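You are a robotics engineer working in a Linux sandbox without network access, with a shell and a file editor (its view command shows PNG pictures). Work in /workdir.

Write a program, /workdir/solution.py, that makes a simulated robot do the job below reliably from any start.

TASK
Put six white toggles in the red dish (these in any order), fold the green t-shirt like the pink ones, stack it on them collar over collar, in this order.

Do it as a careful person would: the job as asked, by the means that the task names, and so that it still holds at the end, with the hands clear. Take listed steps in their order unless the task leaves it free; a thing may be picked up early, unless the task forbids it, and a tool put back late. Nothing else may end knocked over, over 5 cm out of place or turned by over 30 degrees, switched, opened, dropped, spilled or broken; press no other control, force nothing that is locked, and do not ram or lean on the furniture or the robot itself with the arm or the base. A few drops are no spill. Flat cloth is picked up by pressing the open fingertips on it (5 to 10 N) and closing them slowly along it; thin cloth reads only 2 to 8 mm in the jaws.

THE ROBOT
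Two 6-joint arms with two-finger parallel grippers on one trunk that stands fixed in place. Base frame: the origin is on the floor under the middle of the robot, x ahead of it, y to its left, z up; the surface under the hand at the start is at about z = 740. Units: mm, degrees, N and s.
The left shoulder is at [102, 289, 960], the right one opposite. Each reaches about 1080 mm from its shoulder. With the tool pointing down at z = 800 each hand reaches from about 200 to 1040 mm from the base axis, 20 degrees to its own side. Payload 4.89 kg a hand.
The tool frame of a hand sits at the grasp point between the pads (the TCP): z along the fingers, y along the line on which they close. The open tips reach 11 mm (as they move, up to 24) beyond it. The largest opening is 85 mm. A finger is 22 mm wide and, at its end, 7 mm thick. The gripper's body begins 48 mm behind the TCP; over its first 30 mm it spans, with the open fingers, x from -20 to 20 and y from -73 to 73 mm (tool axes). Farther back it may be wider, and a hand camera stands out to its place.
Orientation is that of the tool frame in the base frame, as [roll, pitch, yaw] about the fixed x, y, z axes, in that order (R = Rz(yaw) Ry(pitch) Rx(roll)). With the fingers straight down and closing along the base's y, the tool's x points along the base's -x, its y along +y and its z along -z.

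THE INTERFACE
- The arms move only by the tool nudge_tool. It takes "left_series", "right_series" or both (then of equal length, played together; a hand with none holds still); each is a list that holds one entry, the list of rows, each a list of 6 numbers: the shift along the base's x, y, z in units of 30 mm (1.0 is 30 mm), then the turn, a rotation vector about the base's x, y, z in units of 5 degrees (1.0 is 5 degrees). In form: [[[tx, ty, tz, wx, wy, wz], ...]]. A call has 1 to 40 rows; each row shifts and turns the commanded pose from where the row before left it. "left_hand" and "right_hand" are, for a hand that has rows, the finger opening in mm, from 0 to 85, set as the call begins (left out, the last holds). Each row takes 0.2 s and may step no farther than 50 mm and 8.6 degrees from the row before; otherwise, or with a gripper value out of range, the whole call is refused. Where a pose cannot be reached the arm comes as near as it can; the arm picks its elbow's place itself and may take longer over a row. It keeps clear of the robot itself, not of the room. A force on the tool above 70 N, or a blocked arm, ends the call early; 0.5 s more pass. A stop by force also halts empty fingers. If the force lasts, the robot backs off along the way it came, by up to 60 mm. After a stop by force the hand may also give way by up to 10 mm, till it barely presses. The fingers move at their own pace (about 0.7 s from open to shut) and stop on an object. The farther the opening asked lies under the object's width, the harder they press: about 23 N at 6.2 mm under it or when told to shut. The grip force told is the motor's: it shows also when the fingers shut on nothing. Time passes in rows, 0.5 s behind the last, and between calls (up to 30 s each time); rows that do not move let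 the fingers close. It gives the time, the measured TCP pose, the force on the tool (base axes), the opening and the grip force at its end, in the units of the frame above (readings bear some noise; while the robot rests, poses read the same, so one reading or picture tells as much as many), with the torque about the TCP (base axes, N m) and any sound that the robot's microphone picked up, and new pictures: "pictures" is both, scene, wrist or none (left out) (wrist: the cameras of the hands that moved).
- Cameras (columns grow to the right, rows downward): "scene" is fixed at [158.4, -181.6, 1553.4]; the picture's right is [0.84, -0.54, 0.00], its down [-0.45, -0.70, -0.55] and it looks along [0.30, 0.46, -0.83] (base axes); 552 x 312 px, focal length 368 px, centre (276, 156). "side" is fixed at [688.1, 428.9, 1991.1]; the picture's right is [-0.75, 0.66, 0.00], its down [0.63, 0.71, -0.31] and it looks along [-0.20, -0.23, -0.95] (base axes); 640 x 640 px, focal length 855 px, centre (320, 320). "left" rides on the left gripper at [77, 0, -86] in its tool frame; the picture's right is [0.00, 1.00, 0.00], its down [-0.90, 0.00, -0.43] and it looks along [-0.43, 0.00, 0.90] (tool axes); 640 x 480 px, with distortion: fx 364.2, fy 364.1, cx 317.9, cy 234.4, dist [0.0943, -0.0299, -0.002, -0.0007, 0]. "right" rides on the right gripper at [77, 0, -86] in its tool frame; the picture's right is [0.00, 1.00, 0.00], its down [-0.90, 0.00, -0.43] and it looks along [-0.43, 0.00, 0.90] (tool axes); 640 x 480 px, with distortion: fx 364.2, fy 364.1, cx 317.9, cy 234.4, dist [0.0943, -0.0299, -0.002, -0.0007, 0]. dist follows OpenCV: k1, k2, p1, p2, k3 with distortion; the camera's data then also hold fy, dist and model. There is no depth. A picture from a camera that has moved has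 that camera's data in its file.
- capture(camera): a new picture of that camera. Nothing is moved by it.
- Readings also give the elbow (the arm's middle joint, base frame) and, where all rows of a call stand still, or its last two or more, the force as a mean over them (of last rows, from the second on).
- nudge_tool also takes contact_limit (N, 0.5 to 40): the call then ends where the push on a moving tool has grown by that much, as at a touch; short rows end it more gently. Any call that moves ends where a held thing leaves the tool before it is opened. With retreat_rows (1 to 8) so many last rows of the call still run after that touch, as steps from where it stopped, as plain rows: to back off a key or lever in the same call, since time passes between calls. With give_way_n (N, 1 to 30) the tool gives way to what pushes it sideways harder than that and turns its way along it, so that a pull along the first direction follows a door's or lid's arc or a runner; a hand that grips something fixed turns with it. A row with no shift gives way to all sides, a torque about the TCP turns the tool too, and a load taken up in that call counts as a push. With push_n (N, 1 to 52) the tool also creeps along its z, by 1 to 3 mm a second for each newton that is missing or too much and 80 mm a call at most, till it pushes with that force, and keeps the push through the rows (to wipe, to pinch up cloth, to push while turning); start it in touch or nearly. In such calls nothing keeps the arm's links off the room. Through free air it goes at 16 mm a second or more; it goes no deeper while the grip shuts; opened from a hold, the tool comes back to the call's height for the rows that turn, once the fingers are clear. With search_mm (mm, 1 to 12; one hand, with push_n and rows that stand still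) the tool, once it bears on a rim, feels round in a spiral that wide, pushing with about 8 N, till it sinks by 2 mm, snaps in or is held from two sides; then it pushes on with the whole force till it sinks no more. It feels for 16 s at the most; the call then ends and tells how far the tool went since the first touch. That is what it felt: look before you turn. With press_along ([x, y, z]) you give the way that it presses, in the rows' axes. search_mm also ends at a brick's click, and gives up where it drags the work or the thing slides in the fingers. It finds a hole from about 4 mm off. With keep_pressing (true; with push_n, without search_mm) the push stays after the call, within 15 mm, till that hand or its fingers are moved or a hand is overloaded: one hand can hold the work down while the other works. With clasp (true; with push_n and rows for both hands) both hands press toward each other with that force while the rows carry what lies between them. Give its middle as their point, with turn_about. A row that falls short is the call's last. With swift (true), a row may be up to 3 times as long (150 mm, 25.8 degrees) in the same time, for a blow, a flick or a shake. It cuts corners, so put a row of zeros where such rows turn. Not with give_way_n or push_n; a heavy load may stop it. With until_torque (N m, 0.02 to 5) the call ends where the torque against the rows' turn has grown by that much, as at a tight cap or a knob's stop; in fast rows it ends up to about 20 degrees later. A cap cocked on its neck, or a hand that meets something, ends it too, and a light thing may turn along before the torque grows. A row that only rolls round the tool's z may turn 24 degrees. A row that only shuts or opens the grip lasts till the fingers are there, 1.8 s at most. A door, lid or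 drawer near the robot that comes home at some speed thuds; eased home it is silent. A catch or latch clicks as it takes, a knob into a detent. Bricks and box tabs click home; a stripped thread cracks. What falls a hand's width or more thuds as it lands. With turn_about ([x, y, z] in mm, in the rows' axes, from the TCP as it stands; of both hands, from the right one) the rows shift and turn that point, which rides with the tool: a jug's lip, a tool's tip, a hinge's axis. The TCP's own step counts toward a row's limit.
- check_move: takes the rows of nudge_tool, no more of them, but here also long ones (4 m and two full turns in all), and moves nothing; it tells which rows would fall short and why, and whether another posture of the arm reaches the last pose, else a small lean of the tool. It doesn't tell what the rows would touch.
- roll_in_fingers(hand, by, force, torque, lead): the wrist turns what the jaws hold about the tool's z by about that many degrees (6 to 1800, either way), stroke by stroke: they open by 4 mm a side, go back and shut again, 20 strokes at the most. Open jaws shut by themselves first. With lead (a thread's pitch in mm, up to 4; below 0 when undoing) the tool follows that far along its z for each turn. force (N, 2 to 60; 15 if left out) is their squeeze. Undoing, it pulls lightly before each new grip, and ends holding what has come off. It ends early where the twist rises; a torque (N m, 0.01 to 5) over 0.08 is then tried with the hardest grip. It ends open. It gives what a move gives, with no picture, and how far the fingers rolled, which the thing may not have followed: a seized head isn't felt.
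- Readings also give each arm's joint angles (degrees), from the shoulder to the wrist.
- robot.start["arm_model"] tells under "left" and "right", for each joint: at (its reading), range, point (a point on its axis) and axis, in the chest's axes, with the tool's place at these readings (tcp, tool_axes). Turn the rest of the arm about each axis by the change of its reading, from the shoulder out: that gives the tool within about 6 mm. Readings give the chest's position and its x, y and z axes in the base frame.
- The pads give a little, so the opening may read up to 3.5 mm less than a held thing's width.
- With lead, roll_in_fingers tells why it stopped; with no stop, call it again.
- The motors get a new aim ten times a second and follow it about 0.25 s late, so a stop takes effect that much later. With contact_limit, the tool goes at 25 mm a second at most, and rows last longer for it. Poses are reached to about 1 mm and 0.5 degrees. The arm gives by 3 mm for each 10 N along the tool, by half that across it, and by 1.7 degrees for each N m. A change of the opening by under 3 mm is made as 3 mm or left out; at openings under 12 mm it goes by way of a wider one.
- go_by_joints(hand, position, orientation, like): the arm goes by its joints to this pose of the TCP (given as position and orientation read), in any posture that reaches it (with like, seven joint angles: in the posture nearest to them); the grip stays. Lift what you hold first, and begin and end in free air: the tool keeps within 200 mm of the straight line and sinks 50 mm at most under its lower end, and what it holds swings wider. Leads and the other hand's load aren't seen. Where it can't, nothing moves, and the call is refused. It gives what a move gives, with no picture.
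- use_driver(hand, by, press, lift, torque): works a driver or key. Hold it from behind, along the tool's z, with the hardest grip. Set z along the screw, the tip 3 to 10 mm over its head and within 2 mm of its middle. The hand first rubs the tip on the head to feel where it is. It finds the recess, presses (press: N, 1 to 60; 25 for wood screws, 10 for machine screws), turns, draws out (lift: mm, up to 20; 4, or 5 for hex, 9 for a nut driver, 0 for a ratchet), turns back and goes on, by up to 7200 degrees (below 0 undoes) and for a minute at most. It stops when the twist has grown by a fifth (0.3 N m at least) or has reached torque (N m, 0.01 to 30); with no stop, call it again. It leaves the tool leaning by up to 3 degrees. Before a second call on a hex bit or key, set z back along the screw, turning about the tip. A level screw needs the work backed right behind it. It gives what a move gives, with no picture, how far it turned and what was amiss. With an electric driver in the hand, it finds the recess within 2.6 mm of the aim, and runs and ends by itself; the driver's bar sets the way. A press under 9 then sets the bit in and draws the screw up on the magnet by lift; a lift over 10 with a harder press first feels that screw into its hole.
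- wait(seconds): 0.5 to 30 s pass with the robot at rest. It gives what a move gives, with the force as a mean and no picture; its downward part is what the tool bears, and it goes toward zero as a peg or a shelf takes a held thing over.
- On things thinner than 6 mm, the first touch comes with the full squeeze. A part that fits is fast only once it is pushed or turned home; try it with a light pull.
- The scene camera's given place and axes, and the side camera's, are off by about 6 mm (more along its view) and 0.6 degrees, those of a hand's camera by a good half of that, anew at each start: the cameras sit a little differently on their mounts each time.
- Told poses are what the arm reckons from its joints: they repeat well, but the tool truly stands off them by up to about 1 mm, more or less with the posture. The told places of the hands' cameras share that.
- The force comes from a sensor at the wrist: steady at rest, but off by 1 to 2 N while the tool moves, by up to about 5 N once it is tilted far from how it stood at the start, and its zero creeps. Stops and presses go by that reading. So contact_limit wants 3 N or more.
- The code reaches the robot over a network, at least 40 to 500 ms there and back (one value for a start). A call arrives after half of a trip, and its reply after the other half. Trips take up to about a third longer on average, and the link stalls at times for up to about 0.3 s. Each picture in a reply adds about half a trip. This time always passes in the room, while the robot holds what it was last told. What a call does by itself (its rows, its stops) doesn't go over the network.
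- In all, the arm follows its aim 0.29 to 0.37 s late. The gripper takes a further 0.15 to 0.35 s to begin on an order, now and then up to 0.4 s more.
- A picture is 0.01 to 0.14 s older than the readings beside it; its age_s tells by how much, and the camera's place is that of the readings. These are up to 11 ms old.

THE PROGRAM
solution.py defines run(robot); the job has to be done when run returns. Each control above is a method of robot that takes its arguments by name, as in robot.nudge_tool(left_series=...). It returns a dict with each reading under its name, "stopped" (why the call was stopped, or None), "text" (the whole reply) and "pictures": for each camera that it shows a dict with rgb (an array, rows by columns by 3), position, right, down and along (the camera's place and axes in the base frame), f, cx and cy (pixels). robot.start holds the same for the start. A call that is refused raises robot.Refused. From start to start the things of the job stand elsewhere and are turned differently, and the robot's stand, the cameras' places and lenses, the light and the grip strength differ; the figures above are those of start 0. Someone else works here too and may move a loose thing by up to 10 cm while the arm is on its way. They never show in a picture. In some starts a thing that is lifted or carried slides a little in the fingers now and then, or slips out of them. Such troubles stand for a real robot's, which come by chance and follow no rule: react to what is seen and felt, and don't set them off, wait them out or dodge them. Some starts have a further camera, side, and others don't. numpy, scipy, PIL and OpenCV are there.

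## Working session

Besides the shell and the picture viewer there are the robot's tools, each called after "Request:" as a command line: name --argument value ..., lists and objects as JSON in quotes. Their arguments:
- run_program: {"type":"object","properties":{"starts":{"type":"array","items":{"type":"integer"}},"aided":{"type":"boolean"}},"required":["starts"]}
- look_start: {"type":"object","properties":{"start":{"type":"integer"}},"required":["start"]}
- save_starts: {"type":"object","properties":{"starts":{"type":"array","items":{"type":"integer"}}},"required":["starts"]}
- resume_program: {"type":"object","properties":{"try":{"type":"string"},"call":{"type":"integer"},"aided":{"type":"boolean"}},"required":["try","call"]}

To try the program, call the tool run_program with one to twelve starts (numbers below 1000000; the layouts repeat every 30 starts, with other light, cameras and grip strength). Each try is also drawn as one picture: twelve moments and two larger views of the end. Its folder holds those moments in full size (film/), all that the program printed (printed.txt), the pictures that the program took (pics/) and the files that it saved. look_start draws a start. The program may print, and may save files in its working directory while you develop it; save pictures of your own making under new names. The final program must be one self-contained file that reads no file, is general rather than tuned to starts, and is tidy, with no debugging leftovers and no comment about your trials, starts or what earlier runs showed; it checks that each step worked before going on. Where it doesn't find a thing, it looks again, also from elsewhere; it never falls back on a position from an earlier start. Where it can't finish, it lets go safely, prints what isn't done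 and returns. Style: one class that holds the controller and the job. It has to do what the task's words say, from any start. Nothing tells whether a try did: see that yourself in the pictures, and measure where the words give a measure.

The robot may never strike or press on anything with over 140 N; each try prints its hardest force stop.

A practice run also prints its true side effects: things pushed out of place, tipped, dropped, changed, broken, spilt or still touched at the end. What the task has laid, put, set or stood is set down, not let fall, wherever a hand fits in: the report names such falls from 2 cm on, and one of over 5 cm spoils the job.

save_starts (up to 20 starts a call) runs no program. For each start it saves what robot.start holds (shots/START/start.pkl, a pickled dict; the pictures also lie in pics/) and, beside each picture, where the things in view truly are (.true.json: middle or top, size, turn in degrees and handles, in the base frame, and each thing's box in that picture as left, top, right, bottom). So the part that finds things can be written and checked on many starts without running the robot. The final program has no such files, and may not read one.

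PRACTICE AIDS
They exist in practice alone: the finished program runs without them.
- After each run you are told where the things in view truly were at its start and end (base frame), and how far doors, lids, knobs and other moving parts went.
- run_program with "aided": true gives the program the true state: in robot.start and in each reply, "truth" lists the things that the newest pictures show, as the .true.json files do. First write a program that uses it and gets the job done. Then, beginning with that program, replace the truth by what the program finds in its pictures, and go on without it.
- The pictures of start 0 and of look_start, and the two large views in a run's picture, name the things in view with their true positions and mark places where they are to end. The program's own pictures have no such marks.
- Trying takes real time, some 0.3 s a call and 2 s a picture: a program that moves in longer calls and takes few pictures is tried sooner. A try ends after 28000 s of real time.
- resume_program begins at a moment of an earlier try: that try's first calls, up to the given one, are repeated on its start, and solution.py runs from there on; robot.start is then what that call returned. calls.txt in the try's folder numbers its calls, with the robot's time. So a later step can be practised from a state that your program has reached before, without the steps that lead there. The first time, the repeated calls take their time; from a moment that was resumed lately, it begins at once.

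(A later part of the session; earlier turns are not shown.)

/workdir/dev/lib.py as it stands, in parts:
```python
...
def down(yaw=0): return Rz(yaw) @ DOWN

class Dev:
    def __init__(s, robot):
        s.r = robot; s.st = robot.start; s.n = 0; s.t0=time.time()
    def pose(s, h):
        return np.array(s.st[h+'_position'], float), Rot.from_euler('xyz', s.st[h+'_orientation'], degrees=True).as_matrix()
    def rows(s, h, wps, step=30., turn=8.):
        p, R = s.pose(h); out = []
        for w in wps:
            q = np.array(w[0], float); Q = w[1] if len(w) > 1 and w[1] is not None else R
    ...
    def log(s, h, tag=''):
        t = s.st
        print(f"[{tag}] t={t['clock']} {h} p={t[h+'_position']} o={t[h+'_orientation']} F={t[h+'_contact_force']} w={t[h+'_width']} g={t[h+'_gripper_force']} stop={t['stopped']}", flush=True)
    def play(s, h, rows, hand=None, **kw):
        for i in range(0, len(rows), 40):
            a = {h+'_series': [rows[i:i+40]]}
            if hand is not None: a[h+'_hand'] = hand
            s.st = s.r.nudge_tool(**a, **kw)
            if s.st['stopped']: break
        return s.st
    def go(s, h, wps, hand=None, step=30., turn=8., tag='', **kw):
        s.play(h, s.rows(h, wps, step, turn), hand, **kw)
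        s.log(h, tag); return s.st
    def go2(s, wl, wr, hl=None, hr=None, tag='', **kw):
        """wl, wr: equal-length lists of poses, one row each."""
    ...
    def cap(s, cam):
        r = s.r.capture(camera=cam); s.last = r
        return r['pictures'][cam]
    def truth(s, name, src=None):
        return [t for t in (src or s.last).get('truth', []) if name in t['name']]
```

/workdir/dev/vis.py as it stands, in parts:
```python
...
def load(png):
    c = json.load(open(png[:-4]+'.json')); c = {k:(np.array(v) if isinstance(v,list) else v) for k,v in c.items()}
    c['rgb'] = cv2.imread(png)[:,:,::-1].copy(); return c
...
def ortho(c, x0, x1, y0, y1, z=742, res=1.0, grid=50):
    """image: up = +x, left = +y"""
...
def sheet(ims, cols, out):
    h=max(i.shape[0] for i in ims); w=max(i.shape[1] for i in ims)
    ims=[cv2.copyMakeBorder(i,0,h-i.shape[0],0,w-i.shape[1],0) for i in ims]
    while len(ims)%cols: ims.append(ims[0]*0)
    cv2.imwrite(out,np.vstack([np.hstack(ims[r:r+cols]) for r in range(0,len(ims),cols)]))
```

Request:
resume_program --try "003_start0" --call 41 --aided true

```text
start 0: the program ran to its end; ended at 130 s after 21 calls; force stops 0; side effects: white toggle was let fall 5 cm into its place; white toggle was let fall 3 cm into its place; picture: runs/004_start0/film.png
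truly, at the start (base frame, mm): white toggle middle [515.0, 110.0, 752.0], turned -160.0 degrees; red dish middle [621.0, 434.0, 757.0], turned -89.0 degrees; white toggle middle [445.0, 40.0, 752.0], turned -50.0 degrees; white toggle middle [309.0, 50.0, 752.0], turned -131.0 degrees; white toggle middle [301.0, 175.0, 752.0], turned -87.0 degrees; white toggle middle [464.0, 182.0, 752.0], turned -108.0 degrees; white toggle middle [385.0, 115.0, 752.0], turned -10.0 degrees; green t-shirt middle [445.0, 110.0, 742.0], its own corners (two of the hem, then the upper outer ends) [[240.0, -41.0, 742.0], [240.0, 261.0, 743.0], [546.0, 340.0, 743.0], [546.0, -120.0, 743.0]], the middle of its top edge [625.0, 110.0, 742.0], 100% lying open; folded pink t-shirt middle [353.0, 443.0, 770.0], turned -82.0 degrees; folded pink t-shirt middle [348.0, 439.0, 750.0], turned -84.0 degrees; brown mailer left lid wing middle [530.0, -290.0, 741.0], turned to 0.0 degrees (shut 90.0, open 0.0); brown mailer left inner wall middle [355.0, -201.0, 741.0], turned to 0.0 degrees (shut 90.0, open 0.0); brown mailer left back ear middle [442.0, -280.0, 741.0], turned to 0.0 degrees (shut 90.0, open 0.0); brown mailer left wall top middle [355.0, -235.0, 741.0], turned to 0.0 degrees (shut 90.0, open 0.0); brown mailer left outer wall middle [355.0, -270.0, 741.0], turned to -0.0 degrees (shut 90.0, open 0.0); brown mailer lid middle [529.0, -390.0, 741.0], turned to -0.0 degrees (shut 90.0, open 0.0)
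truly, at the end (base frame, mm): white toggle middle [596.0, 444.0, 753.0], turned -170.0 degrees; red dish middle [626.0, 433.0, 757.0], turned -90.0 degrees; white toggle middle [593.0, 395.0, 753.0], turned -178.0 degrees; white toggle middle [625.0, 442.0, 753.0], turned -179.0 degrees; white toggle middle [632.0, 392.0, 753.0], turned -175.0 degrees; white toggle middle [658.0, 442.0, 754.0], turned 173.0 degrees; white toggle middle [669.0, 397.0, 756.0], turned -175.0 degrees; green t-shirt middle [437.0, 125.0, 745.0], its own corners (two of the hem, then the upper outer ends) [[308.0, 17.0, 743.0], [236.0, 237.0, 742.0], [539.0, 326.0, 742.0], [439.0, -26.0, 741.0]], the middle of its top edge [619.0, 96.0, 742.0], 77% lying open; folded pink t-shirt middle [353.0, 443.0, 770.0], turned -82.0 degrees; folded pink t-shirt middle [348.0, 439.0, 750.0], turned -84.0 degrees; brown mailer left inner wall middle [355.0, -201.0, 741.0], turned to 0.0 degrees (shut 90.0, open 0.0); brown mailer left wall top middle [355.0, -235.0, 741.0], turned to 0.0 degrees (shut 90.0, open 0.0); brown mailer left outer wall middle [355.0, -270.0, 741.0], turned to -0.0 degrees (shut 90.0, open 0.0); brown mailer left back ear middle [442.0, -280.0, 741.0], turned to 0.0 degrees (shut 90.0, open 0.0); brown mailer left front ear middle [268.0, -280.0, 741.0], turned to -0.0 degrees (shut 90.0, open 0.0); brown mailer left lid wing middle [530.0, -290.0, 741.0], turned to 0.0 degrees (shut 90.0, open 0.0)
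truly, parts that move: brown mailer left lid wing turns from 90 (shut) to 0 (open) degrees: 0 at the start, 0 to 0 on the way, 0 at the end; brown mailer left inner wall turns from 90 (shut) to 0 (open) degrees: 0 at the start, 0 to 0 on the way, 0 at the end; brown mailer left back ear turns from 90 (shut) to 0 (open) degrees: 0 at the start, 0 to 0 on the way, 0 at the end; brown mailer left wall top turns from 90 (shut) to 0 (open) degrees: 0 at the start, 0 to 0 on the way, 0 at the end; brown mailer left outer wall turns from 90 (shut) to 0 (open) degrees: -0 at the start, -0 to -0 on the way, -0 at the end; brown mailer lid turns from 90 (shut) to 0 (open) degrees: -0 at the start, -0 to -0 on the way, -0 at the end; brown mailer back wall turns from 90 (shut) to 0 (open) degrees: -0 at the start, -0 to -0 on the way, -0 at the end; brown mailer left front ear turns from 90 (shut) to 0 (open) degrees: -0 at the start, -0 to -0 on the way, -0 at the end
34.1]
right_elbow: [215.8, -306.1, 1337.9]
right joints allow a turn about the tool's z of: [140.0, -210.0]
chest position: [-0.2, -0.1, 960.0]
chest axes: [[1.0, 0.0, 0.0001], [0.0, 1.0, 0.0], [-0.0001, 0.0, 1.0]]
hardest press of base, trunk or arm so far: 63 N
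stops so far: 9
[grip] t=115.7 right p=[400.6, -27.4, 766.0] o=[179.9, 0.0, 180.0] F=[0.2, 1.2, 7.6] w=4.0 g=22.5 stop=None
clock: 115.7
left_position: [450.8, 250.1, 899.5]
left_orientation: [179.8, 24.8, 90.3]
left_contact_force: [1.1, -1.7, -1.6]
left_mean force: [1.4, -1.71, -1.31]
left_torque: [0.17, 0.15, -0.08]
left_width: 84.7
left_gripper_force: 0.1
left_joint angles: [-9.8, -3.1, 0.0, 134.2, 127.0, 65.5, -100.4]
left_elbow: [38.9, 409.0, 1384.1]
right_position: [400.6, -27.4, 766.0]
right_orientation: [179.9, 0.0, 180.0]
right_contact_force: [0.2, 1.2, 7.6]
right_mean force: [0.29, 1.34, 7.63]
right_torque: [0.03, -0.02, -0.01]
right_width: 4.0
right_gripper_force: 22.5
right_joint angles: [34.1, 26.9, 0.0, 120.8, 147.7, 89.9, 34.0]
right_elbow: [214.9, -307.1, 1339.0]
right joints allow a turn about the tool's z of: [140.0, -210.0]
chest position: [-0.2, -0.1, 960.0]
chest axes: [[1.0, 0.0, 0.0001], [0.0, 1.0, 0.0], [-0.0001, 0.0, 1.0]]
hardest press of base, trunk or arm so far: 63 N
stops so far: 9
[] t=117.5 right p=[399.0, -19.2, 796.8] o=[179.9, 0.0, 180.0] F=[0.3, 0.2, -0.6] w=4.0 g=22.5 stop=None
[] t=120.0 right p=[399.4, 32.4, 840.5] o=[179.9, 0.0, 180.0] F=[0.0, -0.3, -0.2] w=4.0 g=22.9 stop=None
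[{'name': 'green t-shirt', 'centre': [438.0, 108.0, 751.0], 'corners': [[632.0, 44.0, 742.0], [529.0, 333.0, 743.0], [236.0, 237.0, 742.0], [307.0, -35.0, 742.0]], 'top_z': 828.0, 'own_corners': [[307.0, -35.0, 742.0], [236.0, 237.0, 742.0], [539.0, 326.0, 742.0], [464.0, -71.0, 741.0]], 'lies_open': 0.87, 'neck': [620.0, 96.0, 742.0]}]
[] t=123.7 right p=[400.2, 121.8, 775.5] o=[179.9, 0.0, 180.0] F=[-0.2, -0.5, 0.1] w=4.0 g=22.5 stop=None
[grip] t=125.7 right p=[400.1, 121.8, 775.4] o=[179.9, 0.0, 180.0] F=[0.2, -0.1, -0.1] w=40.0 g=0.1 stop=None
[] t=129.7 right p=[399.8, -199.5, 1000.3] o=[179.6, 0.0, -180.0] F=[0.0, 0.0, 0.2] w=40.0 g=0.1 stop=None
[{'name': 'green t-shirt', 'centre': [437.0, 125.0, 745.0], 'corners': [[628.0, 44.0, 745.0], [529.0, 333.0, 743.0], [236.0, 237.0, 742.0], [248.0, 42.0, 748.0]], 'top_z': 768.0, 'own_corners': [[308.0, 17.0, 743.0], [236.0, 237.0, 742.0], [539.0, 326.0, 742.0], [439.0, -26.0, 741.0]], 'lies_open': 0.77, 'neck': [619.0, 96.0, 742.0]}]
```

```bash
cd /workdir/dev; cat > show.py <<'EOF'
import sys, glob, os
from vis import *
# usage: show.py run cols scale [filter] ; side pictures are rectified
run=sorted(glob.glob(f'/workdir/runs/{int(sys.argv[1]):03d}_*'))[0]
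cols=int(sys.argv[2]); sc=float(sys.argv[3]); flt=sys.argv[4].split(',') if len(sys.argv)>4 and sys.argv[4]!='all' else None
box=[float(v) for v in sys.argv[5].split(',')] if len(sys.argv)>5 else [180,820,-220,600]
ims=[]
for f in sorted(glob.glob(run+'/pics/*.png'),key=lambda f:int(os.path.basename(f).split('_')[0])):
    b=os.path.basename(f)[:-4]
    if b.startswith('000'): continue
    if flt and not any(k in b for k in flt): continue
    c=load(f)
    if 'side' in b: im=ortho(c,*box,742,(box[3]-box[2])/640/sc)
    else: im=cv2.resize(c['rgb'][:,:,::-1],None,fx=sc,fy=sc,interpolation=cv2.INTER_AREA)
    im=np.ascontiguousarray(im); cv2.putText(im,b,(25,30),0,.6,(0,255,255),2); ims.append(im)
sheet(ims,cols,'/tmp/m1.png'); print(len(ims))
EOF
grep '^\[.*\] t=' ../runs/004_start0/printed.txt | head -5; python3 show.py 4 4 0.7
```

```text
[] t=106.7 left p=[451.0, 250.1, 899.5] o=[179.8, 24.9, 90.3] F=[1.2, -1.9, -1.4] w=84.7 g=0.0 stop=None
[] t=109.8 right p=[400.2, -27.0, 772.3] o=[-180.0, 0.1, 179.9] F=[0.2, -0.1, 0.2] w=39.6 g=0.0 stop=None
[] t=111.8 right p=[399.6, -27.6, 764.9] o=[179.9, 0.1, 179.9] F=[-0.3, -0.2, 1.6] w=40.0 g=0.4 stop=stopped in row 7 (right hand): the force on the tool changed by as much as was asked; the commanded pose now lies on the row's line, as far along as the tool got
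[grip] t=113.1 right p=[399.8, -26.9, 763.9] o=[179.6, 0.1, 180.0] F=[-1.6, 0.0, 6.8] w=40.5 g=0.5 stop=None
[grip] t=115.7 right p=[400.6, -27.4, 766.0] o=[179.9, 0.0, 180.0] F=[0.2, 1.2, 7.6] w=4.0 g=22.5 stop=None
12
```

View /tmp/m1.png

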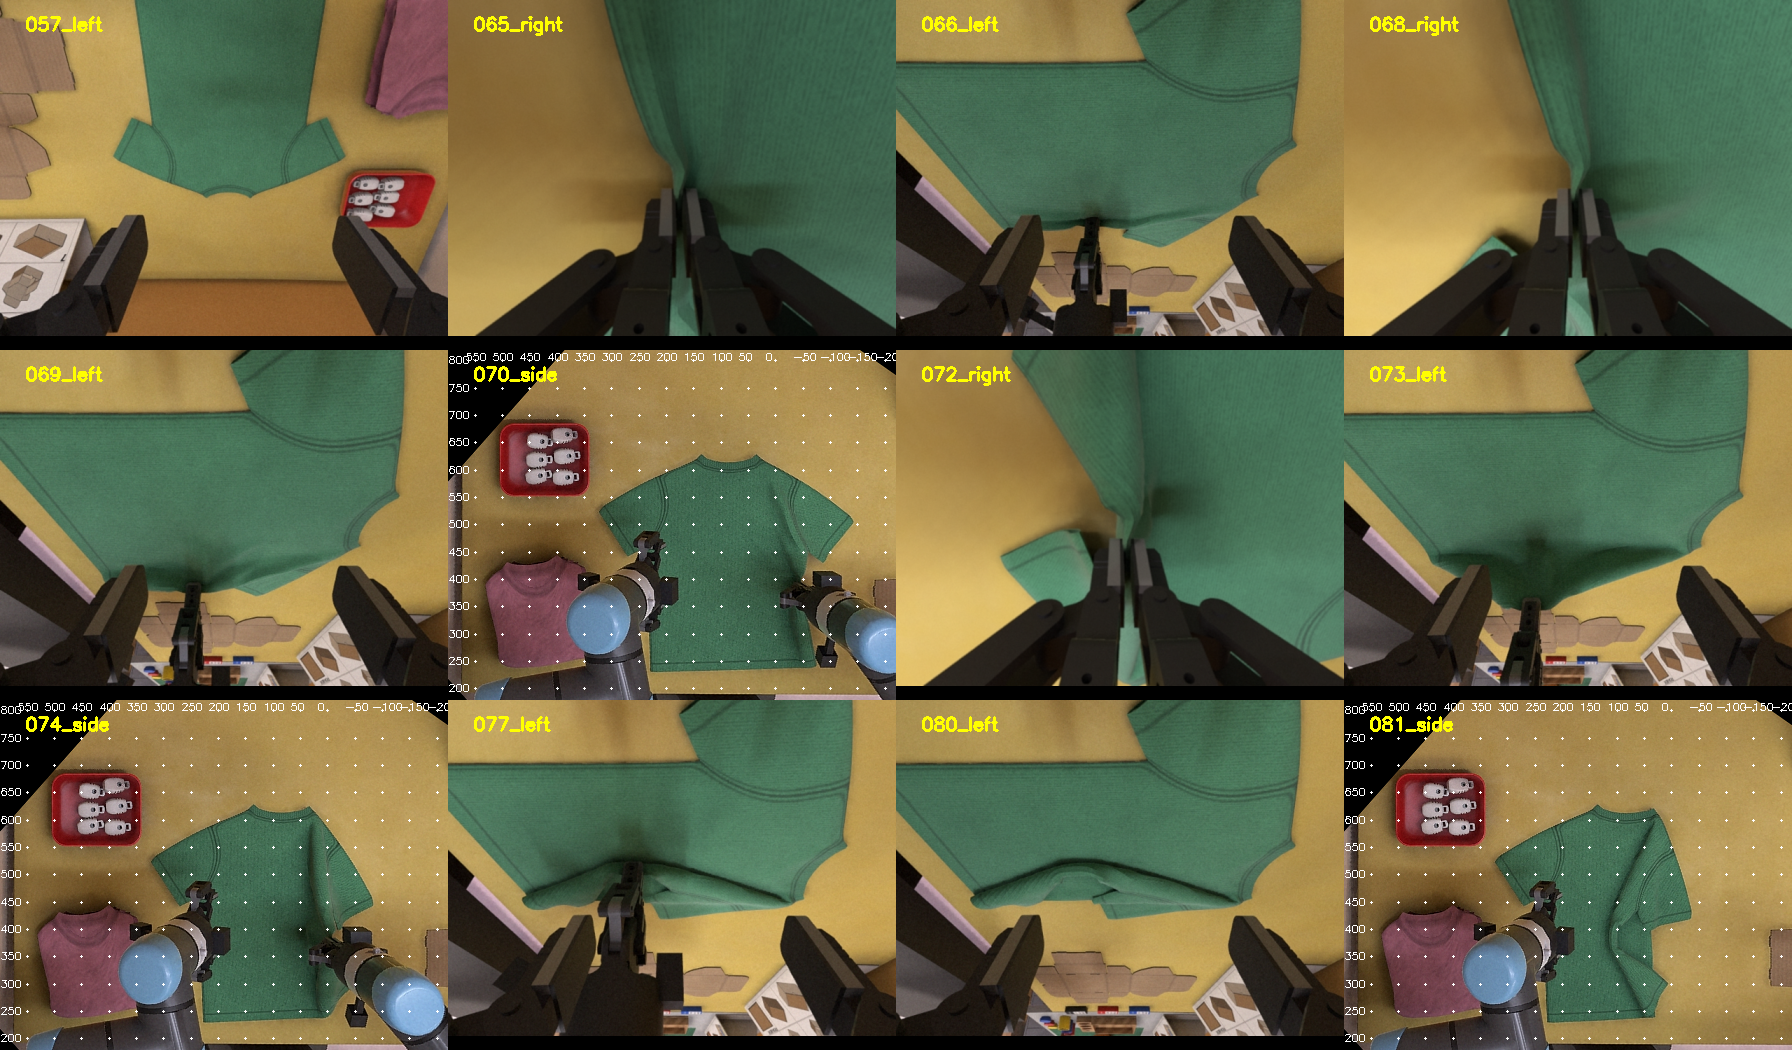

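```bash
cd /workdir/dev && python3 - <<'EOF'
s=open('lib.py').read()
s=s.replace("class Dev:","LOG=open('log.txt','w')\ndef say(*a): print(*a,file=LOG,flush=True)\nclass Dev:").replace('print(f"[{tag}]','say(f"[{tag}]').replace(", flush=True)\n    def play",")\n    def play").replace("stop={t['stopped']}","stop={str(t['stopped'])[:90]}")
s+='''
    def both(s, rl, rr, hl=None, hr=None, tag='', **kw):
        n=max(len(rl),len(rr)); z=[[0.]*6]
        rl=rl+z*(n-len(rl)); rr=rr+z*(n-len(rr))
        for i in range(0, n, 40):
            a = dict(left_series=[rl[i:i+40]], right_series=[rr[i:i+40]])
            if hl is not None: a['left_hand'] = hl
            if hr is not None: a['right_hand'] = hr
            s.st = s.r.nudge_tool(**a, **kw)
            if s.st['stopped']: break
        s.log('left', tag); s.log('right', tag)
    def gob(s, wl, wr, hl=None, hr=None, step=40, tag='', **kw):
        s.both(s.rows('left',wl,step), s.rows('right',wr,step), hl, hr, tag, **kw)
    def shirt(s):
        t=s.truth('green')
        if t: say({k:v for k,v in t[0].items() if k not in ('name','box')})
Z=[[0.]*6]
'''
open('lib.py','w').write(s)
EOF
cat > e3.py <<'EOF'
def side_fold(d, x0, y0, sg, line=88):
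    # sg=-1: right side
    W=36
    ph=np.array([x0+14, y0+sg*(151-26+W/2)]); ps=np.array([x0+300, y0+sg*(230-32+W/2)])
    Rl=down(0); Rr=down(0)
    d.gob([((*ps,850),Rl),((*ps,770),None,25)], [((*ph,850),Rr),((*ph,770),None,25)], W, W, tag='above')
    d.both(Z*5,Z*5,W,W,push_n=6,tag='press')
    d.both(Z*6,Z*6,0,0,push_n=6,tag='pinch')
    d.cap('left'); d.cap('right')
    rh=151-26-line; rs=230-32-line
    yl=(ph[1]-sg*rh)
    wl=[];wr=[]
    for a in np.radians(np.linspace(0,180,25)[1:]):
        e=8*a/np.pi
        wl.append(((ps[0], yl+sg*rs*np.cos(a), 766+0.8*rs*np.sin(a)+e),Rl))
        wr.append(((ph[0], yl+sg*rh*np.cos(a), 766+0.9*rh*np.sin(a)+e),Rr))
    d.go2(wl[:12],wr[:12]); d.cap('scene'); d.cap('right')
    d.go2(wl[12:],wr[12:]); d.cap('right')
    d.both(Z*3,Z*3,30,30,tag='open')
    pl=d.pose('left')[0]; pr=d.pose('right')[0]
    d.gob([(pl+(0,0,60),None,15),((x0+300,y0+250,1000),None)],[(pr+(0,0,60),None,15),((x0+100,y0-280,950),None)])
    d.cap('side'); d.shirt()
def run(robot):
    d = Dev(robot); d.last = robot.start
    side_fold(d,240,110,-1)
    d.go('left',[((450,110,1000),down(0))],step=45); d.cap('left')
EOF
cat lib.py e3.py > ../solution.py
```

```text
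(no output)
```

Request:
resume_program --try "003_start0" --call 41 --aided true

```text
start 0: the program ran to its end; ended at 130 s after 15 calls; force stops 0; side effects: white toggle was let fall 5 cm into its place; white toggle was let fall 3 cm into its place; picture: runs/005_start0/film.png
truly, at the start (base frame, mm): white toggle middle [515.0, 110.0, 752.0], turned -160.0 degrees; red dish middle [621.0, 434.0, 757.0], turned -89.0 degrees; white toggle middle [445.0, 40.0, 752.0], turned -50.0 degrees; white toggle middle [309.0, 50.0, 752.0], turned -131.0 degrees; white toggle middle [301.0, 175.0, 752.0], turned -87.0 degrees; white toggle middle [464.0, 182.0, 752.0], turned -108.0 degrees; white toggle middle [385.0, 115.0, 752.0], turned -10.0 degrees; green t-shirt middle [445.0, 110.0, 742.0], its own corners (two of the hem, then the upper outer ends) [[240.0, -41.0, 742.0], [240.0, 261.0, 743.0], [546.0, 340.0, 743.0], [546.0, -120.0, 743.0]], the middle of its top edge [625.0, 110.0, 742.0], 100% lying open; folded pink t-shirt middle [353.0, 443.0, 770.0], turned -82.0 degrees; folded pink t-shirt middle [348.0, 439.0, 750.0], turned -84.0 degrees; brown mailer left lid wing middle [530.0, -290.0, 741.0], turned to 0.0 degrees (shut 90.0, open 0.0); brown mailer left inner wall middle [355.0, -201.0, 741.0], turned to 0.0 degrees (shut 90.0, open 0.0); brown mailer left back ear middle [442.0, -280.0, 741.0], turned to 0.0 degrees (shut 90.0, open 0.0); brown mailer left wall top middle [355.0, -235.0, 741.0], turned to 0.0 degrees (shut 90.0, open 0.0); brown mailer left outer wall middle [355.0, -270.0, 741.0], turned to -0.0 degrees (shut 90.0, open 0.0); brown mailer lid middle [529.0, -390.0, 741.0], turned to -0.0 degrees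 (shut 90.0, open 0.0)
truly, at the end (base frame, mm): white toggle middle [596.0, 444.0, 753.0], turned -170.0 degrees; red dish middle [626.0, 433.0, 757.0], turned -90.0 degrees; white toggle middle [593.0, 395.0, 753.0], turned -178.0 degrees; white toggle middle [625.0, 442.0, 753.0], turned -179.0 degrees; white toggle middle [632.0, 392.0, 753.0], turned -175.0 degrees; white toggle middle [658.0, 442.0, 754.0], turned 173.0 degrees; white toggle middle [669.0, 397.0, 756.0], turned -175.0 degrees; green t-shirt middle [441.0, 120.0, 744.0], its own corners (two of the hem, then the upper outer ends) [[243.0, 56.0, 751.0], [236.0, 241.0, 742.0], [542.0, 322.0, 742.0], [535.0, 113.0, 764.0]], the middle of its top edge [621.0, 92.0, 742.0], 81% lying open; brown mailer left inner wall middle [355.0, -201.0, 741.0], turned to 0.0 degrees (shut 90.0, open 0.0); brown mailer left wall top middle [355.0, -235.0, 741.0], turned to 0.0 degrees (shut 90.0, open 0.0); brown mailer left outer wall middle [355.0, -270.0, 741.0], turned to -0.0 degrees (shut 90.0, open 0.0); brown mailer left front ear middle [268.0, -280.0, 741.0], turned to -0.0 degrees (shut 90.0, open 0.0); brown mailer left back ear middle [442.0, -280.0, 741.0], turned to 0.0 degrees (shut 90.0, open 0.0); brown mailer middle [355.0, -390.0, 741.0], turned -90.0 degrees; brown mailer left lid wing middle [530.0, -290.0, 741.0], turned to 0.0 degrees (shut 90.0, open 0.0); brown mailer front wall middle [267.0, -390.0, 741.0], turned to 0.0 degrees (shut 90.0, open 0.0)
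truly, parts that move: brown mailer left lid wing turns from 90 (shut) to 0 (open) degrees: 0 at the start, 0 to 0 on the way, 0 at the end; brown mailer left inner wall turns from 90 (shut) to 0 (open) degrees: 0 at the start, 0 to 0 on the way, 0 at the end; brown mailer left back ear turns from 90 (shut) to 0 (open) degrees: 0 at the start, 0 to 0 on the way, 0 at the end; brown mailer left wall top turns from 90 (shut) to 0 (open) degrees: 0 at the start, 0 to 0 on the way, 0 at the end; brown mailer left outer wall turns from 90 (shut) to 0 (open) degrees: -0 at the start, -0 to -0 on the way, -0 at the end; brown mailer lid turns from 90 (shut) to 0 (open) degrees: -0 at the start, -0 to -0 on the way, -0 at the end; brown mailer back wall turns from 90 (shut) to 0 (open) degrees: -0 at the start, -0 to -0 on the way, -0 at the end; brown mailer left front ear turns from 90 (shut) to 0 (open) degrees: -0 at the start, -0 to -0 on the way, -0 at the end
```

```bash
cd /workdir/dev; cat ../runs/005_start0/log.txt; python3 show.py 5 4 0.7
```

```text
[above] t=107.0 left p=[540.2, -106.6, 770.5] o=[179.9, 0.0, 180.0] F=[0.8, -0.2, 0.3] w=36.3 g=0.1 stop=None
[above] t=107.0 right p=[253.4, -33.2, 769.9] o=[179.9, 0.1, 179.9] F=[-0.3, 0.1, 0.1] w=36.1 g=0.1 stop=None
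[press] t=108.8 left p=[540.7, -106.6, 765.1] o=[179.9, 0.0, 180.0] F=[0.0, 0.5, 5.0] w=36.3 g=0.5 stop=None
[press] t=108.8 right p=[253.4, -33.1, 764.5] o=[179.6, 0.1, 179.9] F=[-0.5, 0.1, 7.3] w=36.7 g=1.0 stop=None
[pinch] t=115.6 left p=[541.0, -106.1, 766.4] o=[179.7, 0.2, -180.0] F=[0.4, 0.0, 6.2] w=4.4 g=3.2 stop=None
[pinch] t=115.6 right p=[253.8, -33.3, 766.3] o=[179.8, -0.1, 179.9] F=[-0.5, 1.1, 6.0] w=2.4 g=22.3 stop=None
[] t=119.0 left p=[539.2, 3.8, 856.6] o=[-179.9, -0.4, 180.0] F=[1.2, 0.0, 0.6] w=4.0 g=2.4 stop=None
[] t=119.0 right p=[253.5, 2.9, 801.4] o=[-179.9, 0.3, 179.9] F=[0.3, -0.2, -0.4] w=2.4 g=22.9 stop=None
[] t=122.3 left p=[540.0, 114.3, 774.3] o=[179.8, 0.3, -180.0] F=[0.5, -0.3, 1.6] w=4.0 g=3.0 stop=None
[] t=122.3 right p=[254.3, 41.1, 773.9] o=[-179.8, -0.4, 179.9] F=[-0.1, 0.2, 1.0] w=2.4 g=23.5 stop=None
[open] t=124.4 left p=[540.0, 114.1, 773.5] o=[179.8, 0.3, -180.0] F=[1.4, -0.4, 0.6] w=29.9 g=0.0 stop=None
[open] t=124.4 right p=[254.3, 41.1, 773.9] o=[-179.8, -0.4, 179.9] F=[-0.2, 0.0, 0.3] w=30.4 g=0.0 stop=None
[] t=127.6 left p=[540.1, 359.5, 1000.1] o=[180.0, 0.3, -180.0] F=[1.2, 0.2, 0.1] w=29.9 g=0.0 stop=None
[] t=127.6 right p=[339.1, -170.1, 950.1] o=[-179.9, -0.4, 179.9] F=[0.2, 0.1, -0.3] w=30.4 g=0.0 stop=None
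{'centre': [441.0, 120.0, 744.0], 'corners': [[616.0, 15.0, 745.0], [542.0, 322.0, 742.0], [236.0, 241.0, 742.0], [240.0, 9.0, 742.0]], 'top_z': 764.0, 'own_corners': [[243.0, 56.0, 751.0], [236.0, 241.0, 742.0], [542.0, 322.0, 742.0], [535.0, 113.0, 764.0]], 'lies_open': 0.81, 'neck': [621.0, 92.0, 742.0]}
[] t=129.6 left p=[450.1, 109.6, 1000.1] o=[179.9, 0.0, -179.9] F=[1.1, -0.5, 0.4] w=29.9 g=0.0 stop=None
8
```

View /tmp/m1.png

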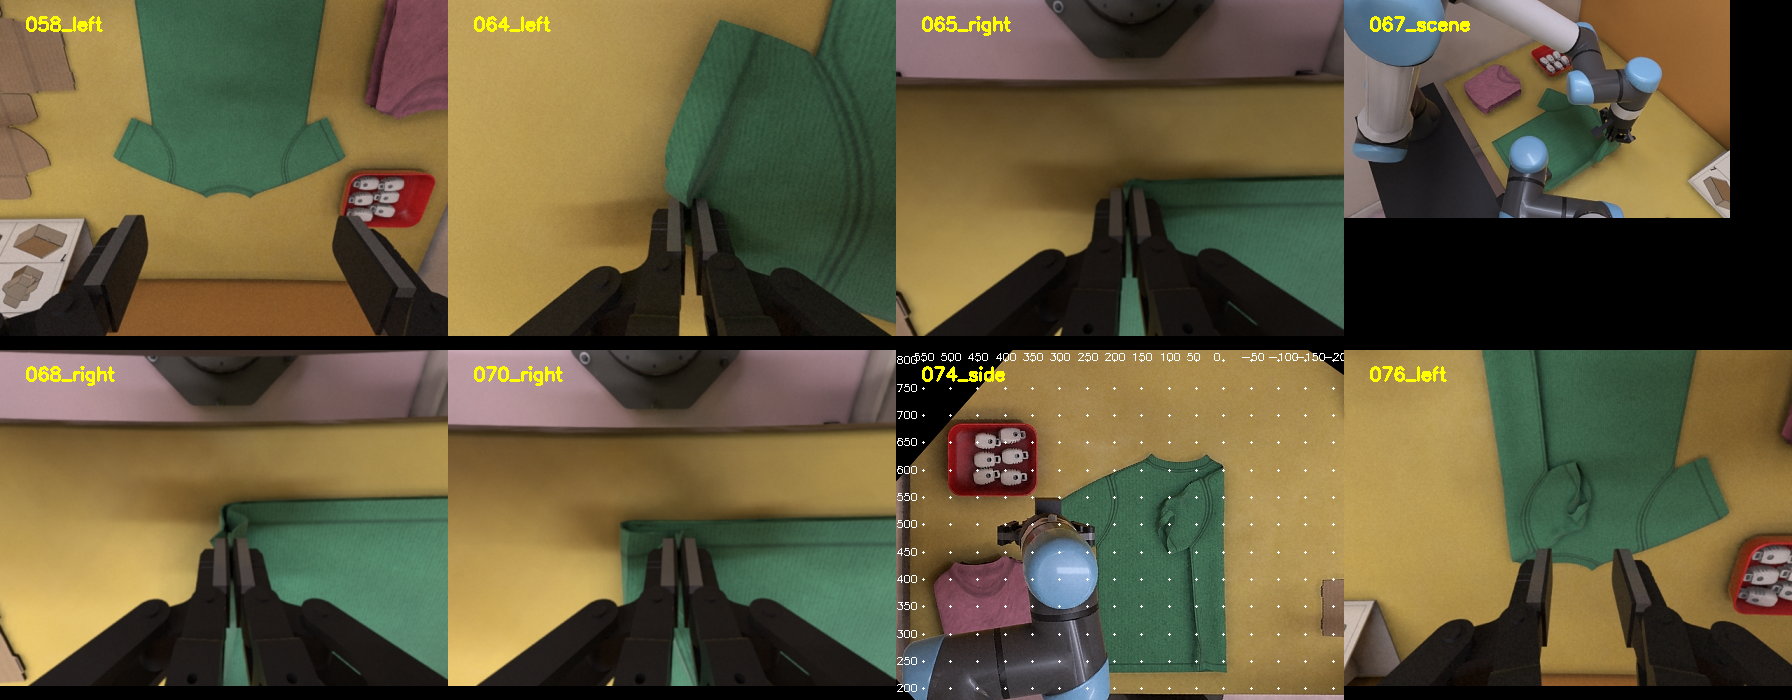

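```bash
cd /workdir/dev; python3 -c "
from vis import *
r='../runs/005_start0/pics/'
a=cv2.imread(r+'076_left.png')[0:330,60:400]; b=cv2.imread(r+'064_left.png')[0:330,200:540]; c=cv2.imread(r+'070_right.png')[150:480,160:500]
sheet([cv2.resize((np.clip((i/255.)**0.7,0,1)*255).astype(np.uint8),None,fx=1.7,fy=1.7,interpolation=cv2.INTER_CUBIC) for i in (a,b,c)],3,'/tmp/m1.png')"
```

```text
(no output)
```

View /tmp/m1.png

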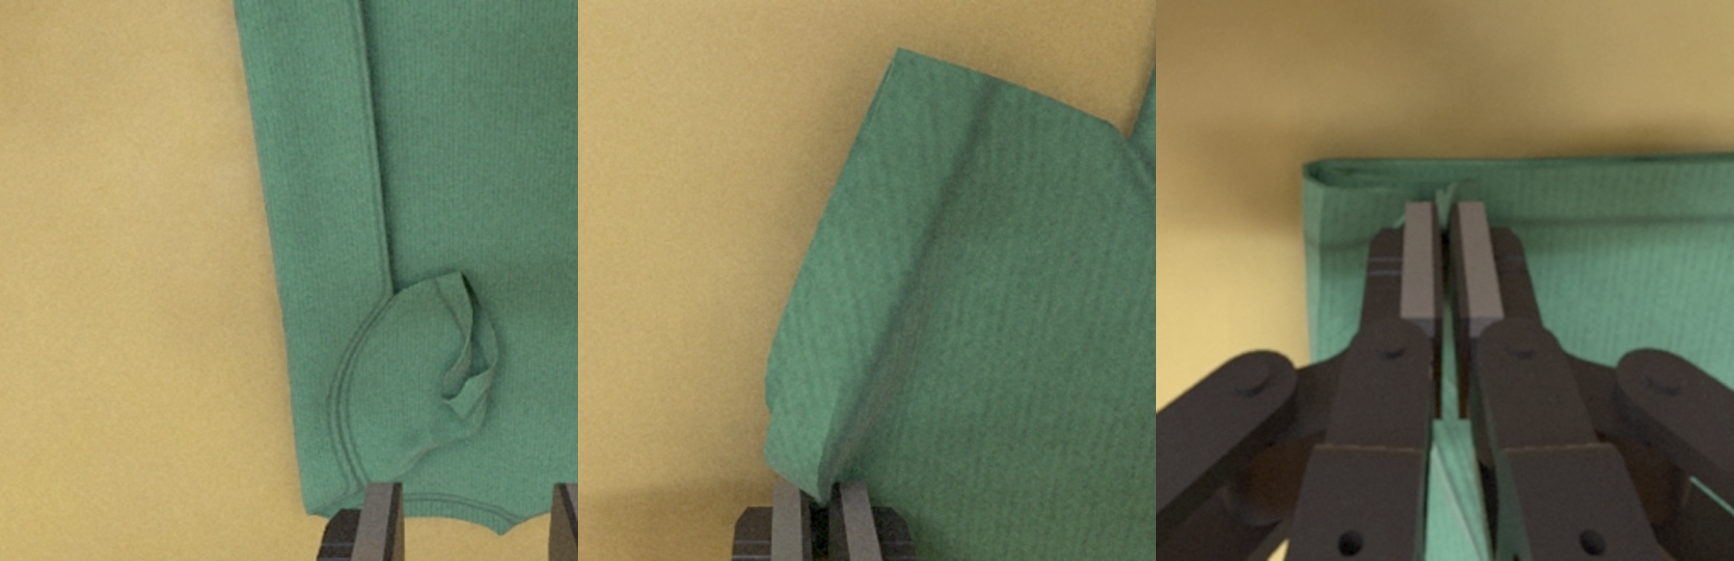

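```bash
cd /workdir/dev && cat > e4.py <<'EOF'
def side_fold(d, x0, y0, sg, line=84, bite_s=24, bite_h=22):
    W=32
    ph=np.array([x0+14, y0+sg*(151-bite_h+W/2)]); ps=np.array([x0+303, y0+sg*(230-bite_s+W/2)])
    Rl=down(0); Rr=down(0)
    d.gob([((*ps,850),Rl),((*ps,770),None,25)], [((*ph,850),Rr),((*ph,770),None,25)], W, W, tag='above')
    d.both(Z*3,Z*3,W,W,push_n=6,tag='press')
    d.both(Z*3,Z*3,0,0,push_n=6,tag='pinch')
    d.cap('left')
    rh=151-bite_h-line; rs=230-bite_s-line
    yl=(ph[1]-sg*rh)
    wl=[];wr=[]
    for a in np.radians(np.linspace(0,180,21)[1:]):
        e=8*a/np.pi
        wl.append(((ps[0], yl+sg*rs*np.cos(a), 766+0.8*rs*np.sin(a)+e),Rl))
        wr.append(((ph[0], yl+sg*rh*np.cos(a), 766+0.9*rh*np.sin(a)+e),Rr))
    d.go2(wl,wr)
    d.both(Z,Z,24,24,tag='open'); d.cap('left')
    pl=d.pose('left')[0]; pr=d.pose('right')[0]
    o=np.array([0,-sg,0])
    d.gob([(pl+o*55,None,8),(pl+o*55+(0,0,60),None,15),((x0+210,y0,1040),None)],[(pr+o*40,None,6),(pr+o*40+(0,0,60),None,15),((x0+100,y0-280,950),None)],hl=24)
    d.cap('left'); d.shirt()
    return d.truth('green')[0]
def run(robot):
    d = Dev(robot); d.last = robot.start
    t=side_fold(d,240,110,-1)
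    t=side_fold(d,t['own_corners'][1][0],t['own_corners'][1][1]-151,1)
    d.go('left',[((540,350,1000),down(0))],step=45); d.cap('side')
    for x in (260,620):
      for gap in (180,160,140,120):
        r=robot.check_move(left_series=[d.rows('left',[((x,110+gap/2,900),down(-90)),((x,110+gap/2,766),None)],1e9,1e9)], right_series=[d.rows('right',[((x,110-gap/2,900),down(90)),((x,110-gap/2,766),None)],1e9,1e9)])
        say(x,gap,r)
EOF
cat lib.py e4.py > ../solution.py
```

```text
(no output)
```

Request:
resume_program --try "003_start0" --call 41 --aided true

```text
start 0: the program ran to its end; ended at 144 s after 28 calls; force stops 0; side effects: white toggle was let fall 5 cm into its place; white toggle was let fall 3 cm into its place; picture: runs/006_start0/film.png
truly, at the start (base frame, mm): white toggle middle [515.0, 110.0, 752.0], turned -160.0 degrees; red dish middle [621.0, 434.0, 757.0], turned -89.0 degrees; white toggle middle [445.0, 40.0, 752.0], turned -50.0 degrees; white toggle middle [309.0, 50.0, 752.0], turned -131.0 degrees; white toggle middle [301.0, 175.0, 752.0], turned -87.0 degrees; white toggle middle [464.0, 182.0, 752.0], turned -108.0 degrees; white toggle middle [385.0, 115.0, 752.0], turned -10.0 degrees; green t-shirt middle [445.0, 110.0, 742.0], its own corners (two of the hem, then the upper outer ends) [[240.0, -41.0, 742.0], [240.0, 261.0, 743.0], [546.0, 340.0, 743.0], [546.0, -120.0, 743.0]], the middle of its top edge [625.0, 110.0, 742.0], 100% lying open; folded pink t-shirt middle [353.0, 443.0, 770.0], turned -82.0 degrees; folded pink t-shirt middle [348.0, 439.0, 750.0], turned -84.0 degrees; brown mailer left lid wing middle [530.0, -290.0, 741.0], turned to 0.0 degrees (shut 90.0, open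 0.0); brown mailer left inner wall middle [355.0, -201.0, 741.0], turned to 0.0 degrees (shut 90.0, open 0.0); brown mailer left back ear middle [442.0, -280.0, 741.0], turned to 0.0 degrees (shut 90.0, open 0.0); brown mailer left wall top middle [355.0, -235.0, 741.0], turned to 0.0 degrees (shut 90.0, open 0.0); brown mailer left outer wall middle [355.0, -270.0, 741.0], turned to -0.0 degrees (shut 90.0, open 0.0); brown mailer lid middle [529.0, -390.0, 741.0], turned to -0.0 degrees (shut 90.0, open 0.0)
truly, at the end (base frame, mm): white toggle middle [596.0, 444.0, 753.0], turned -170.0 degrees; red dish middle [626.0, 433.0, 757.0], turned -90.0 degrees; white toggle middle [593.0, 395.0, 753.0], turned -178.0 degrees; white toggle middle [625.0, 442.0, 753.0], turned -179.0 degrees; white toggle middle [632.0, 392.0, 753.0], turned -175.0 degrees; white toggle middle [658.0, 442.0, 754.0], turned 173.0 degrees; white toggle middle [669.0, 397.0, 756.0], turned -175.0 degrees; green t-shirt middle [440.0, 70.0, 747.0], its own corners (two of the hem, then the upper outer ends) [[242.0, 66.0, 755.0], [243.0, 114.0, 759.0], [536.0, 19.0, 763.0], [542.0, 125.0, 747.0]], the middle of its top edge [618.0, 64.0, 742.0], 51% lying open; brown mailer left inner wall middle [355.0, -201.0, 741.0], turned to 0.0 degrees (shut 90.0, open 0.0); brown mailer left wall top middle [355.0, -235.0, 741.0], turned to 0.0 degrees (shut 90.0, open 0.0); brown mailer left outer wall middle [355.0, -270.0, 741.0], turned to -0.0 degrees (shut 90.0, open 0.0); brown mailer left front ear middle [268.0, -280.0, 741.0], turned to -0.0 degrees (shut 90.0, open 0.0); brown mailer left back ear middle [442.0, -280.0, 741.0], turned to 0.0 degrees (shut 90.0, open 0.0); brown mailer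 middle [355.0, -390.0, 741.0], turned -90.0 degrees; brown mailer front wall middle [267.0, -390.0, 741.0], turned to 0.0 degrees (shut 90.0, open 0.0); brown mailer left lid wing middle [530.0, -290.0, 741.0], turned to 0.0 degrees (shut 90.0, open 0.0)
truly, parts that move: brown mailer left lid wing turns from 90 (shut) to 0 (open) degrees: 0 at the start, 0 to 0 on the way, 0 at the end; brown mailer left inner wall turns from 90 (shut) to 0 (open) degrees: 0 at the start, 0 to 0 on the way, 0 at the end; brown mailer left back ear turns from 90 (shut) to 0 (open) degrees: 0 at the start, 0 to 0 on the way, 0 at the end; brown mailer left wall top turns from 90 (shut) to 0 (open) degrees: 0 at the start, 0 to 0 on the way, 0 at the end; brown mailer left outer wall turns from 90 (shut) to 0 (open) degrees: -0 at the start, -0 to -0 on the way, -0 at the end; brown mailer lid turns from 90 (shut) to 0 (open) degrees: -0 at the start, -0 to -0 on the way, -0 at the end; brown mailer back wall turns from 90 (shut) to 0 (open) degrees: -0 at the start, -0 to -0 on the way, -0 at the end; brown mailer left front ear turns from 90 (shut) to 0 (open) degrees: -0 at the start, -0 to -0 on the way, -0 at the end
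```

```bash
cd /workdir/dev; grep -v 'above\|press' ../runs/006_start0/log.txt | cut -c1-400; python3 show.py 6 4 0.75; tail -12 ../runs/006_start0/calls.txt
```

```text
[pinch] t=110.4 left p=[543.9, -112.4, 766.2] o=[179.7, 0.0, 180.0] F=[0.5, 0.3, 6.4] w=2.4 g=22.0 stop=None
[pinch] t=110.4 right p=[253.4, -35.1, 766.8] o=[179.9, 0.0, 179.9] F=[-0.9, 0.4, 6.6] w=3.5 g=22.3 stop=None
[] t=115.3 left p=[542.6, 131.6, 772.8] o=[-180.0, 0.1, 180.0] F=[0.3, 0.0, 0.9] w=2.4 g=22.7 stop=None
[] t=115.3 right p=[254.1, 54.1, 772.9] o=[180.0, 0.0, 179.9] F=[0.0, 0.1, 1.6] w=2.4 g=22.5 stop=None
[open] t=116.8 left p=[542.6, 132.0, 772.5] o=[-180.0, 0.1, 180.0] F=[1.1, -0.6, 0.6] w=24.4 g=0.1 stop=None
[open] t=116.8 right p=[254.0, 54.1, 772.0] o=[180.0, 0.0, 179.9] F=[0.0, 0.4, 0.2] w=24.4 g=0.1 stop=None
[] t=121.5 left p=[450.1, 110.4, 1039.5] o=[-180.0, 0.1, 180.0] F=[0.3, -1.0, 0.4] w=24.4 g=0.2 stop=None
[] t=121.5 right p=[340.2, -169.9, 950.6] o=[179.8, -0.1, 179.9] F=[0.2, -0.1, 0.0] w=24.4 g=0.2 stop=None
{'centre': [441.0, 127.0, 744.0], 'corners': [[615.0, 19.0, 749.0], [541.0, 325.0, 742.0], [237.0, 244.0, 742.0], [237.0, 30.0, 753.0]], 'top_z': 761.0, 'own_corners': [[244.0, 92.0, 756.0], [237.0, 244.0, 742.0], [541.0, 325.0, 742.0], [543.0, 153.0, 748.0]], 'lies_open': 0.77, 'neck': [620.0, 95.0, 742.0]}
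[pinch] t=129.5 left p=[540.1, 314.8, 766.1] o=[-179.9, -0.1, -180.0] F=[0.2, -0.7, 5.8] w=3.3 g=23.0 stop=None
[pinch] t=129.5 right p=[251.5, 238.8, 766.2] o=[-179.9, 0.4, -179.8] F=[0.6, -0.2, 6.2] w=2.4 g=22.4 stop=None
[] t=134.4 left p=[539.3, 71.5, 772.9] o=[-179.9, -0.2, -180.0] F=[-0.2, -0.2, 2.4] w=3.3 g=22.9 stop=None
[] t=134.4 right p=[251.4, 147.8, 771.9] o=[-179.7, -0.3, -179.8] F=[0.1, 0.2, 0.5] w=2.0 g=22.4 stop=None
[open] t=135.8 left p=[539.1, 71.4, 771.9] o=[-179.9, -0.2, -180.0] F=[0.2, -0.3, 1.6] w=24.0 g=0.2 stop=None
[open] t=135.8 right p=[250.9, 147.2, 771.8] o=[-179.8, -0.3, -179.8] F=[0.3, 0.2, 0.1] w=24.0 g=0.0 stop=None
[] t=140.7 left p=[447.2, 92.7, 1040.0] o=[-179.9, -0.2, 179.9] F=[0.5, -0.3, 0.5] w=24.0 g=0.0 stop=None
[] t=140.7 right p=[336.8, -186.4, 949.5] o=[-179.9, -0.3, -179.8] F=[0.2, 0.5, -0.1] w=24.0 g=0.1 stop=None
{'centre': [440.0, 70.0, 747.0], 'corners': [[617.0, 139.0, 750.0], [240.0, 151.0, 762.0], [235.0, 4.0, 753.0], [612.0, -11.0, 748.0]], 'top_z': 769.0, 'own_corners': [[242.0, 66.0, 755.0], [243.0, 114.0, 759.0], [536.0, 19.0, 763.0], [542.0, 125.0, 747.0]], 'lies_open': 0.51, 'neck': [618.0, 64.0, 742.0]}
[] t=143.1 left p=[539.9, 349.9, 999.8] o=[-179.8, -0.2, 179.9] F=[0.8, -0.6, 0.0] w=24.0 g=0.0 stop=None
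260 180 {'stopped': None, 'text': 'every row is in reach', 'every row is in reach': '', 'truth': [{'name': 'white toggle', 'centre': [596.0, 444.0, 753.0], 'size': [29.0, 47.0, 18.0], 'yaw': -170.0, 'tilt': 0, 'foot_top_z': [744.0, 762.0]}, {'name': 'red dish', 'centre': [626.0, 433.0, 757.0], 'size': [160.0, 130.0, 35.0], 'yaw': -90.0, 'tilt': 0, 'foot_top_z': [740.0, 775.0]}, {'name': 'white tog
260 160 {'stopped': None, 'text': 'every row is in reach', 'every row is in reach': '', 'truth': [{'name': 'white toggle', 'centre': [596.0, 444.0, 753.0], 'size': [29.0, 47.0, 18.0], 'yaw': -170.0, 'tilt': 0, 'foot_top_z': [744.0, 762.0]}, {'name': 'red dish', 'centre': [626.0, 433.0, 757.0], 'size': [160.0, 130.0, 35.0], 'yaw': -90.0, 'tilt': 0, 'foot_top_z': [740.0, 775.0]}, {'name': 'white tog
260 140 {'stopped': None, 'text': 'every row is in reach', 'every row is in reach': '', 'truth': [{'name': 'white toggle', 'centre': [596.0, 444.0, 753.0], 'size': [29.0, 47.0, 18.0], 'yaw': -170.0, 'tilt': 0, 'foot_top_z': [744.0, 762.0]}, {'name': 'red dish', 'centre': [626.0, 433.0, 757.0], 'size': [160.0, 130.0, 35.0], 'yaw': -90.0, 'tilt': 0, 'foot_top_z': [740.0, 775.0]}, {'name': 'white tog
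260 120 {'stopped': None, 'text': 'every row is in reach', 'every row is in reach': '', 'truth': [{'name': 'white toggle', 'centre': [596.0, 444.0, 753.0], 'size': [29.0, 47.0, 18.0], 'yaw': -170.0, 'tilt': 0, 'foot_top_z': [744.0, 762.0]}, {'name': 'red dish', 'centre': [626.0, 433.0, 757.0], 'size': [160.0, 130.0, 35.0], 'yaw': -90.0, 'tilt': 0, 'foot_top_z': [740.0, 775.0]}, {'name': 'white tog
620 180 {'stopped': None, 'text': 'every row is in reach', 'every row is in reach': '', 'truth': [{'name': 'white toggle', 'centre': [596.0, 444.0, 753.0], 'size': [29.0, 47.0, 18.0], 'yaw': -170.0, 'tilt': 0, 'foot_top_z': [744.0, 762.0]}, {'name': 'red dish', 'centre': [626.0, 433.0, 757.0], 'size': [160.0, 130.0, 35.0], 'yaw': -90.0, 'tilt': 0, 'foot_top_z': [740.0, 775.0]}, {'name': 'white tog
620 160 {'stopped': None, 'text': 'every row is in reach', 'every row is in reach': '', 'truth': [{'name': 'white toggle', 'centre': [596.0, 444.0, 753.0], 'size': [29.0, 47.0, 18.0], 'yaw': -170.0, 'tilt': 0, 'foot_top_z': [744.0, 762.0]}, {'name': 'red dish', 'centre': [626.0, 433.0, 757.0], 'size': [160.0, 130.0, 35.0], 'yaw': -90.0, 'tilt': 0, 'foot_top_z': [740.0, 775.0]}, {'name': 'white tog
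620 140 {'stopped': None, 'text': 'every row is in reach', 'every row is in reach': '', 'truth': [{'name': 'white toggle', 'centre': [596.0, 444.0, 753.0], 'size': [29.0, 47.0, 18.0], 'yaw': -170.0, 'tilt': 0, 'foot_top_z': [744.0, 762.0]}, {'name': 'red dish', 'centre': [626.0, 433.0, 757.0], 'size': [160.0, 130.0, 35.0], 'yaw': -90.0, 'tilt': 0, 'foot_top_z': [740.0, 775.0]}, {'name': 'white tog
620 120 {'stopped': None, 'text': 'every row is in reach', 'every row is in reach': '', 'truth': [{'name': 'white toggle', 'centre': [596.0, 444.0, 753.0], 'size': [29.0, 47.0, 18.0], 'yaw': -170.0, 'tilt': 0, 'foot_top_z': [744.0, 762.0]}, {'name': 'red dish', 'centre': [626.0, 433.0, 757.0], 'size': [160.0, 130.0, 35.0], 'yaw': -90.0, 'tilt': 0, 'foot_top_z': [740.0, 775.0]}, {'name': 'white tog
8
58 140.7 s nudge_tool
59 140.8 s capture
60 143.1 s nudge_tool
61 143.1 s capture
62 143.2 s check_move
63 143.3 s check_move
64 143.4 s check_move
65 143.4 s check_move
66 143.5 s check_move
67 143.6 s check_move
68 143.6 s check_move
69 143.7 s check_move
```

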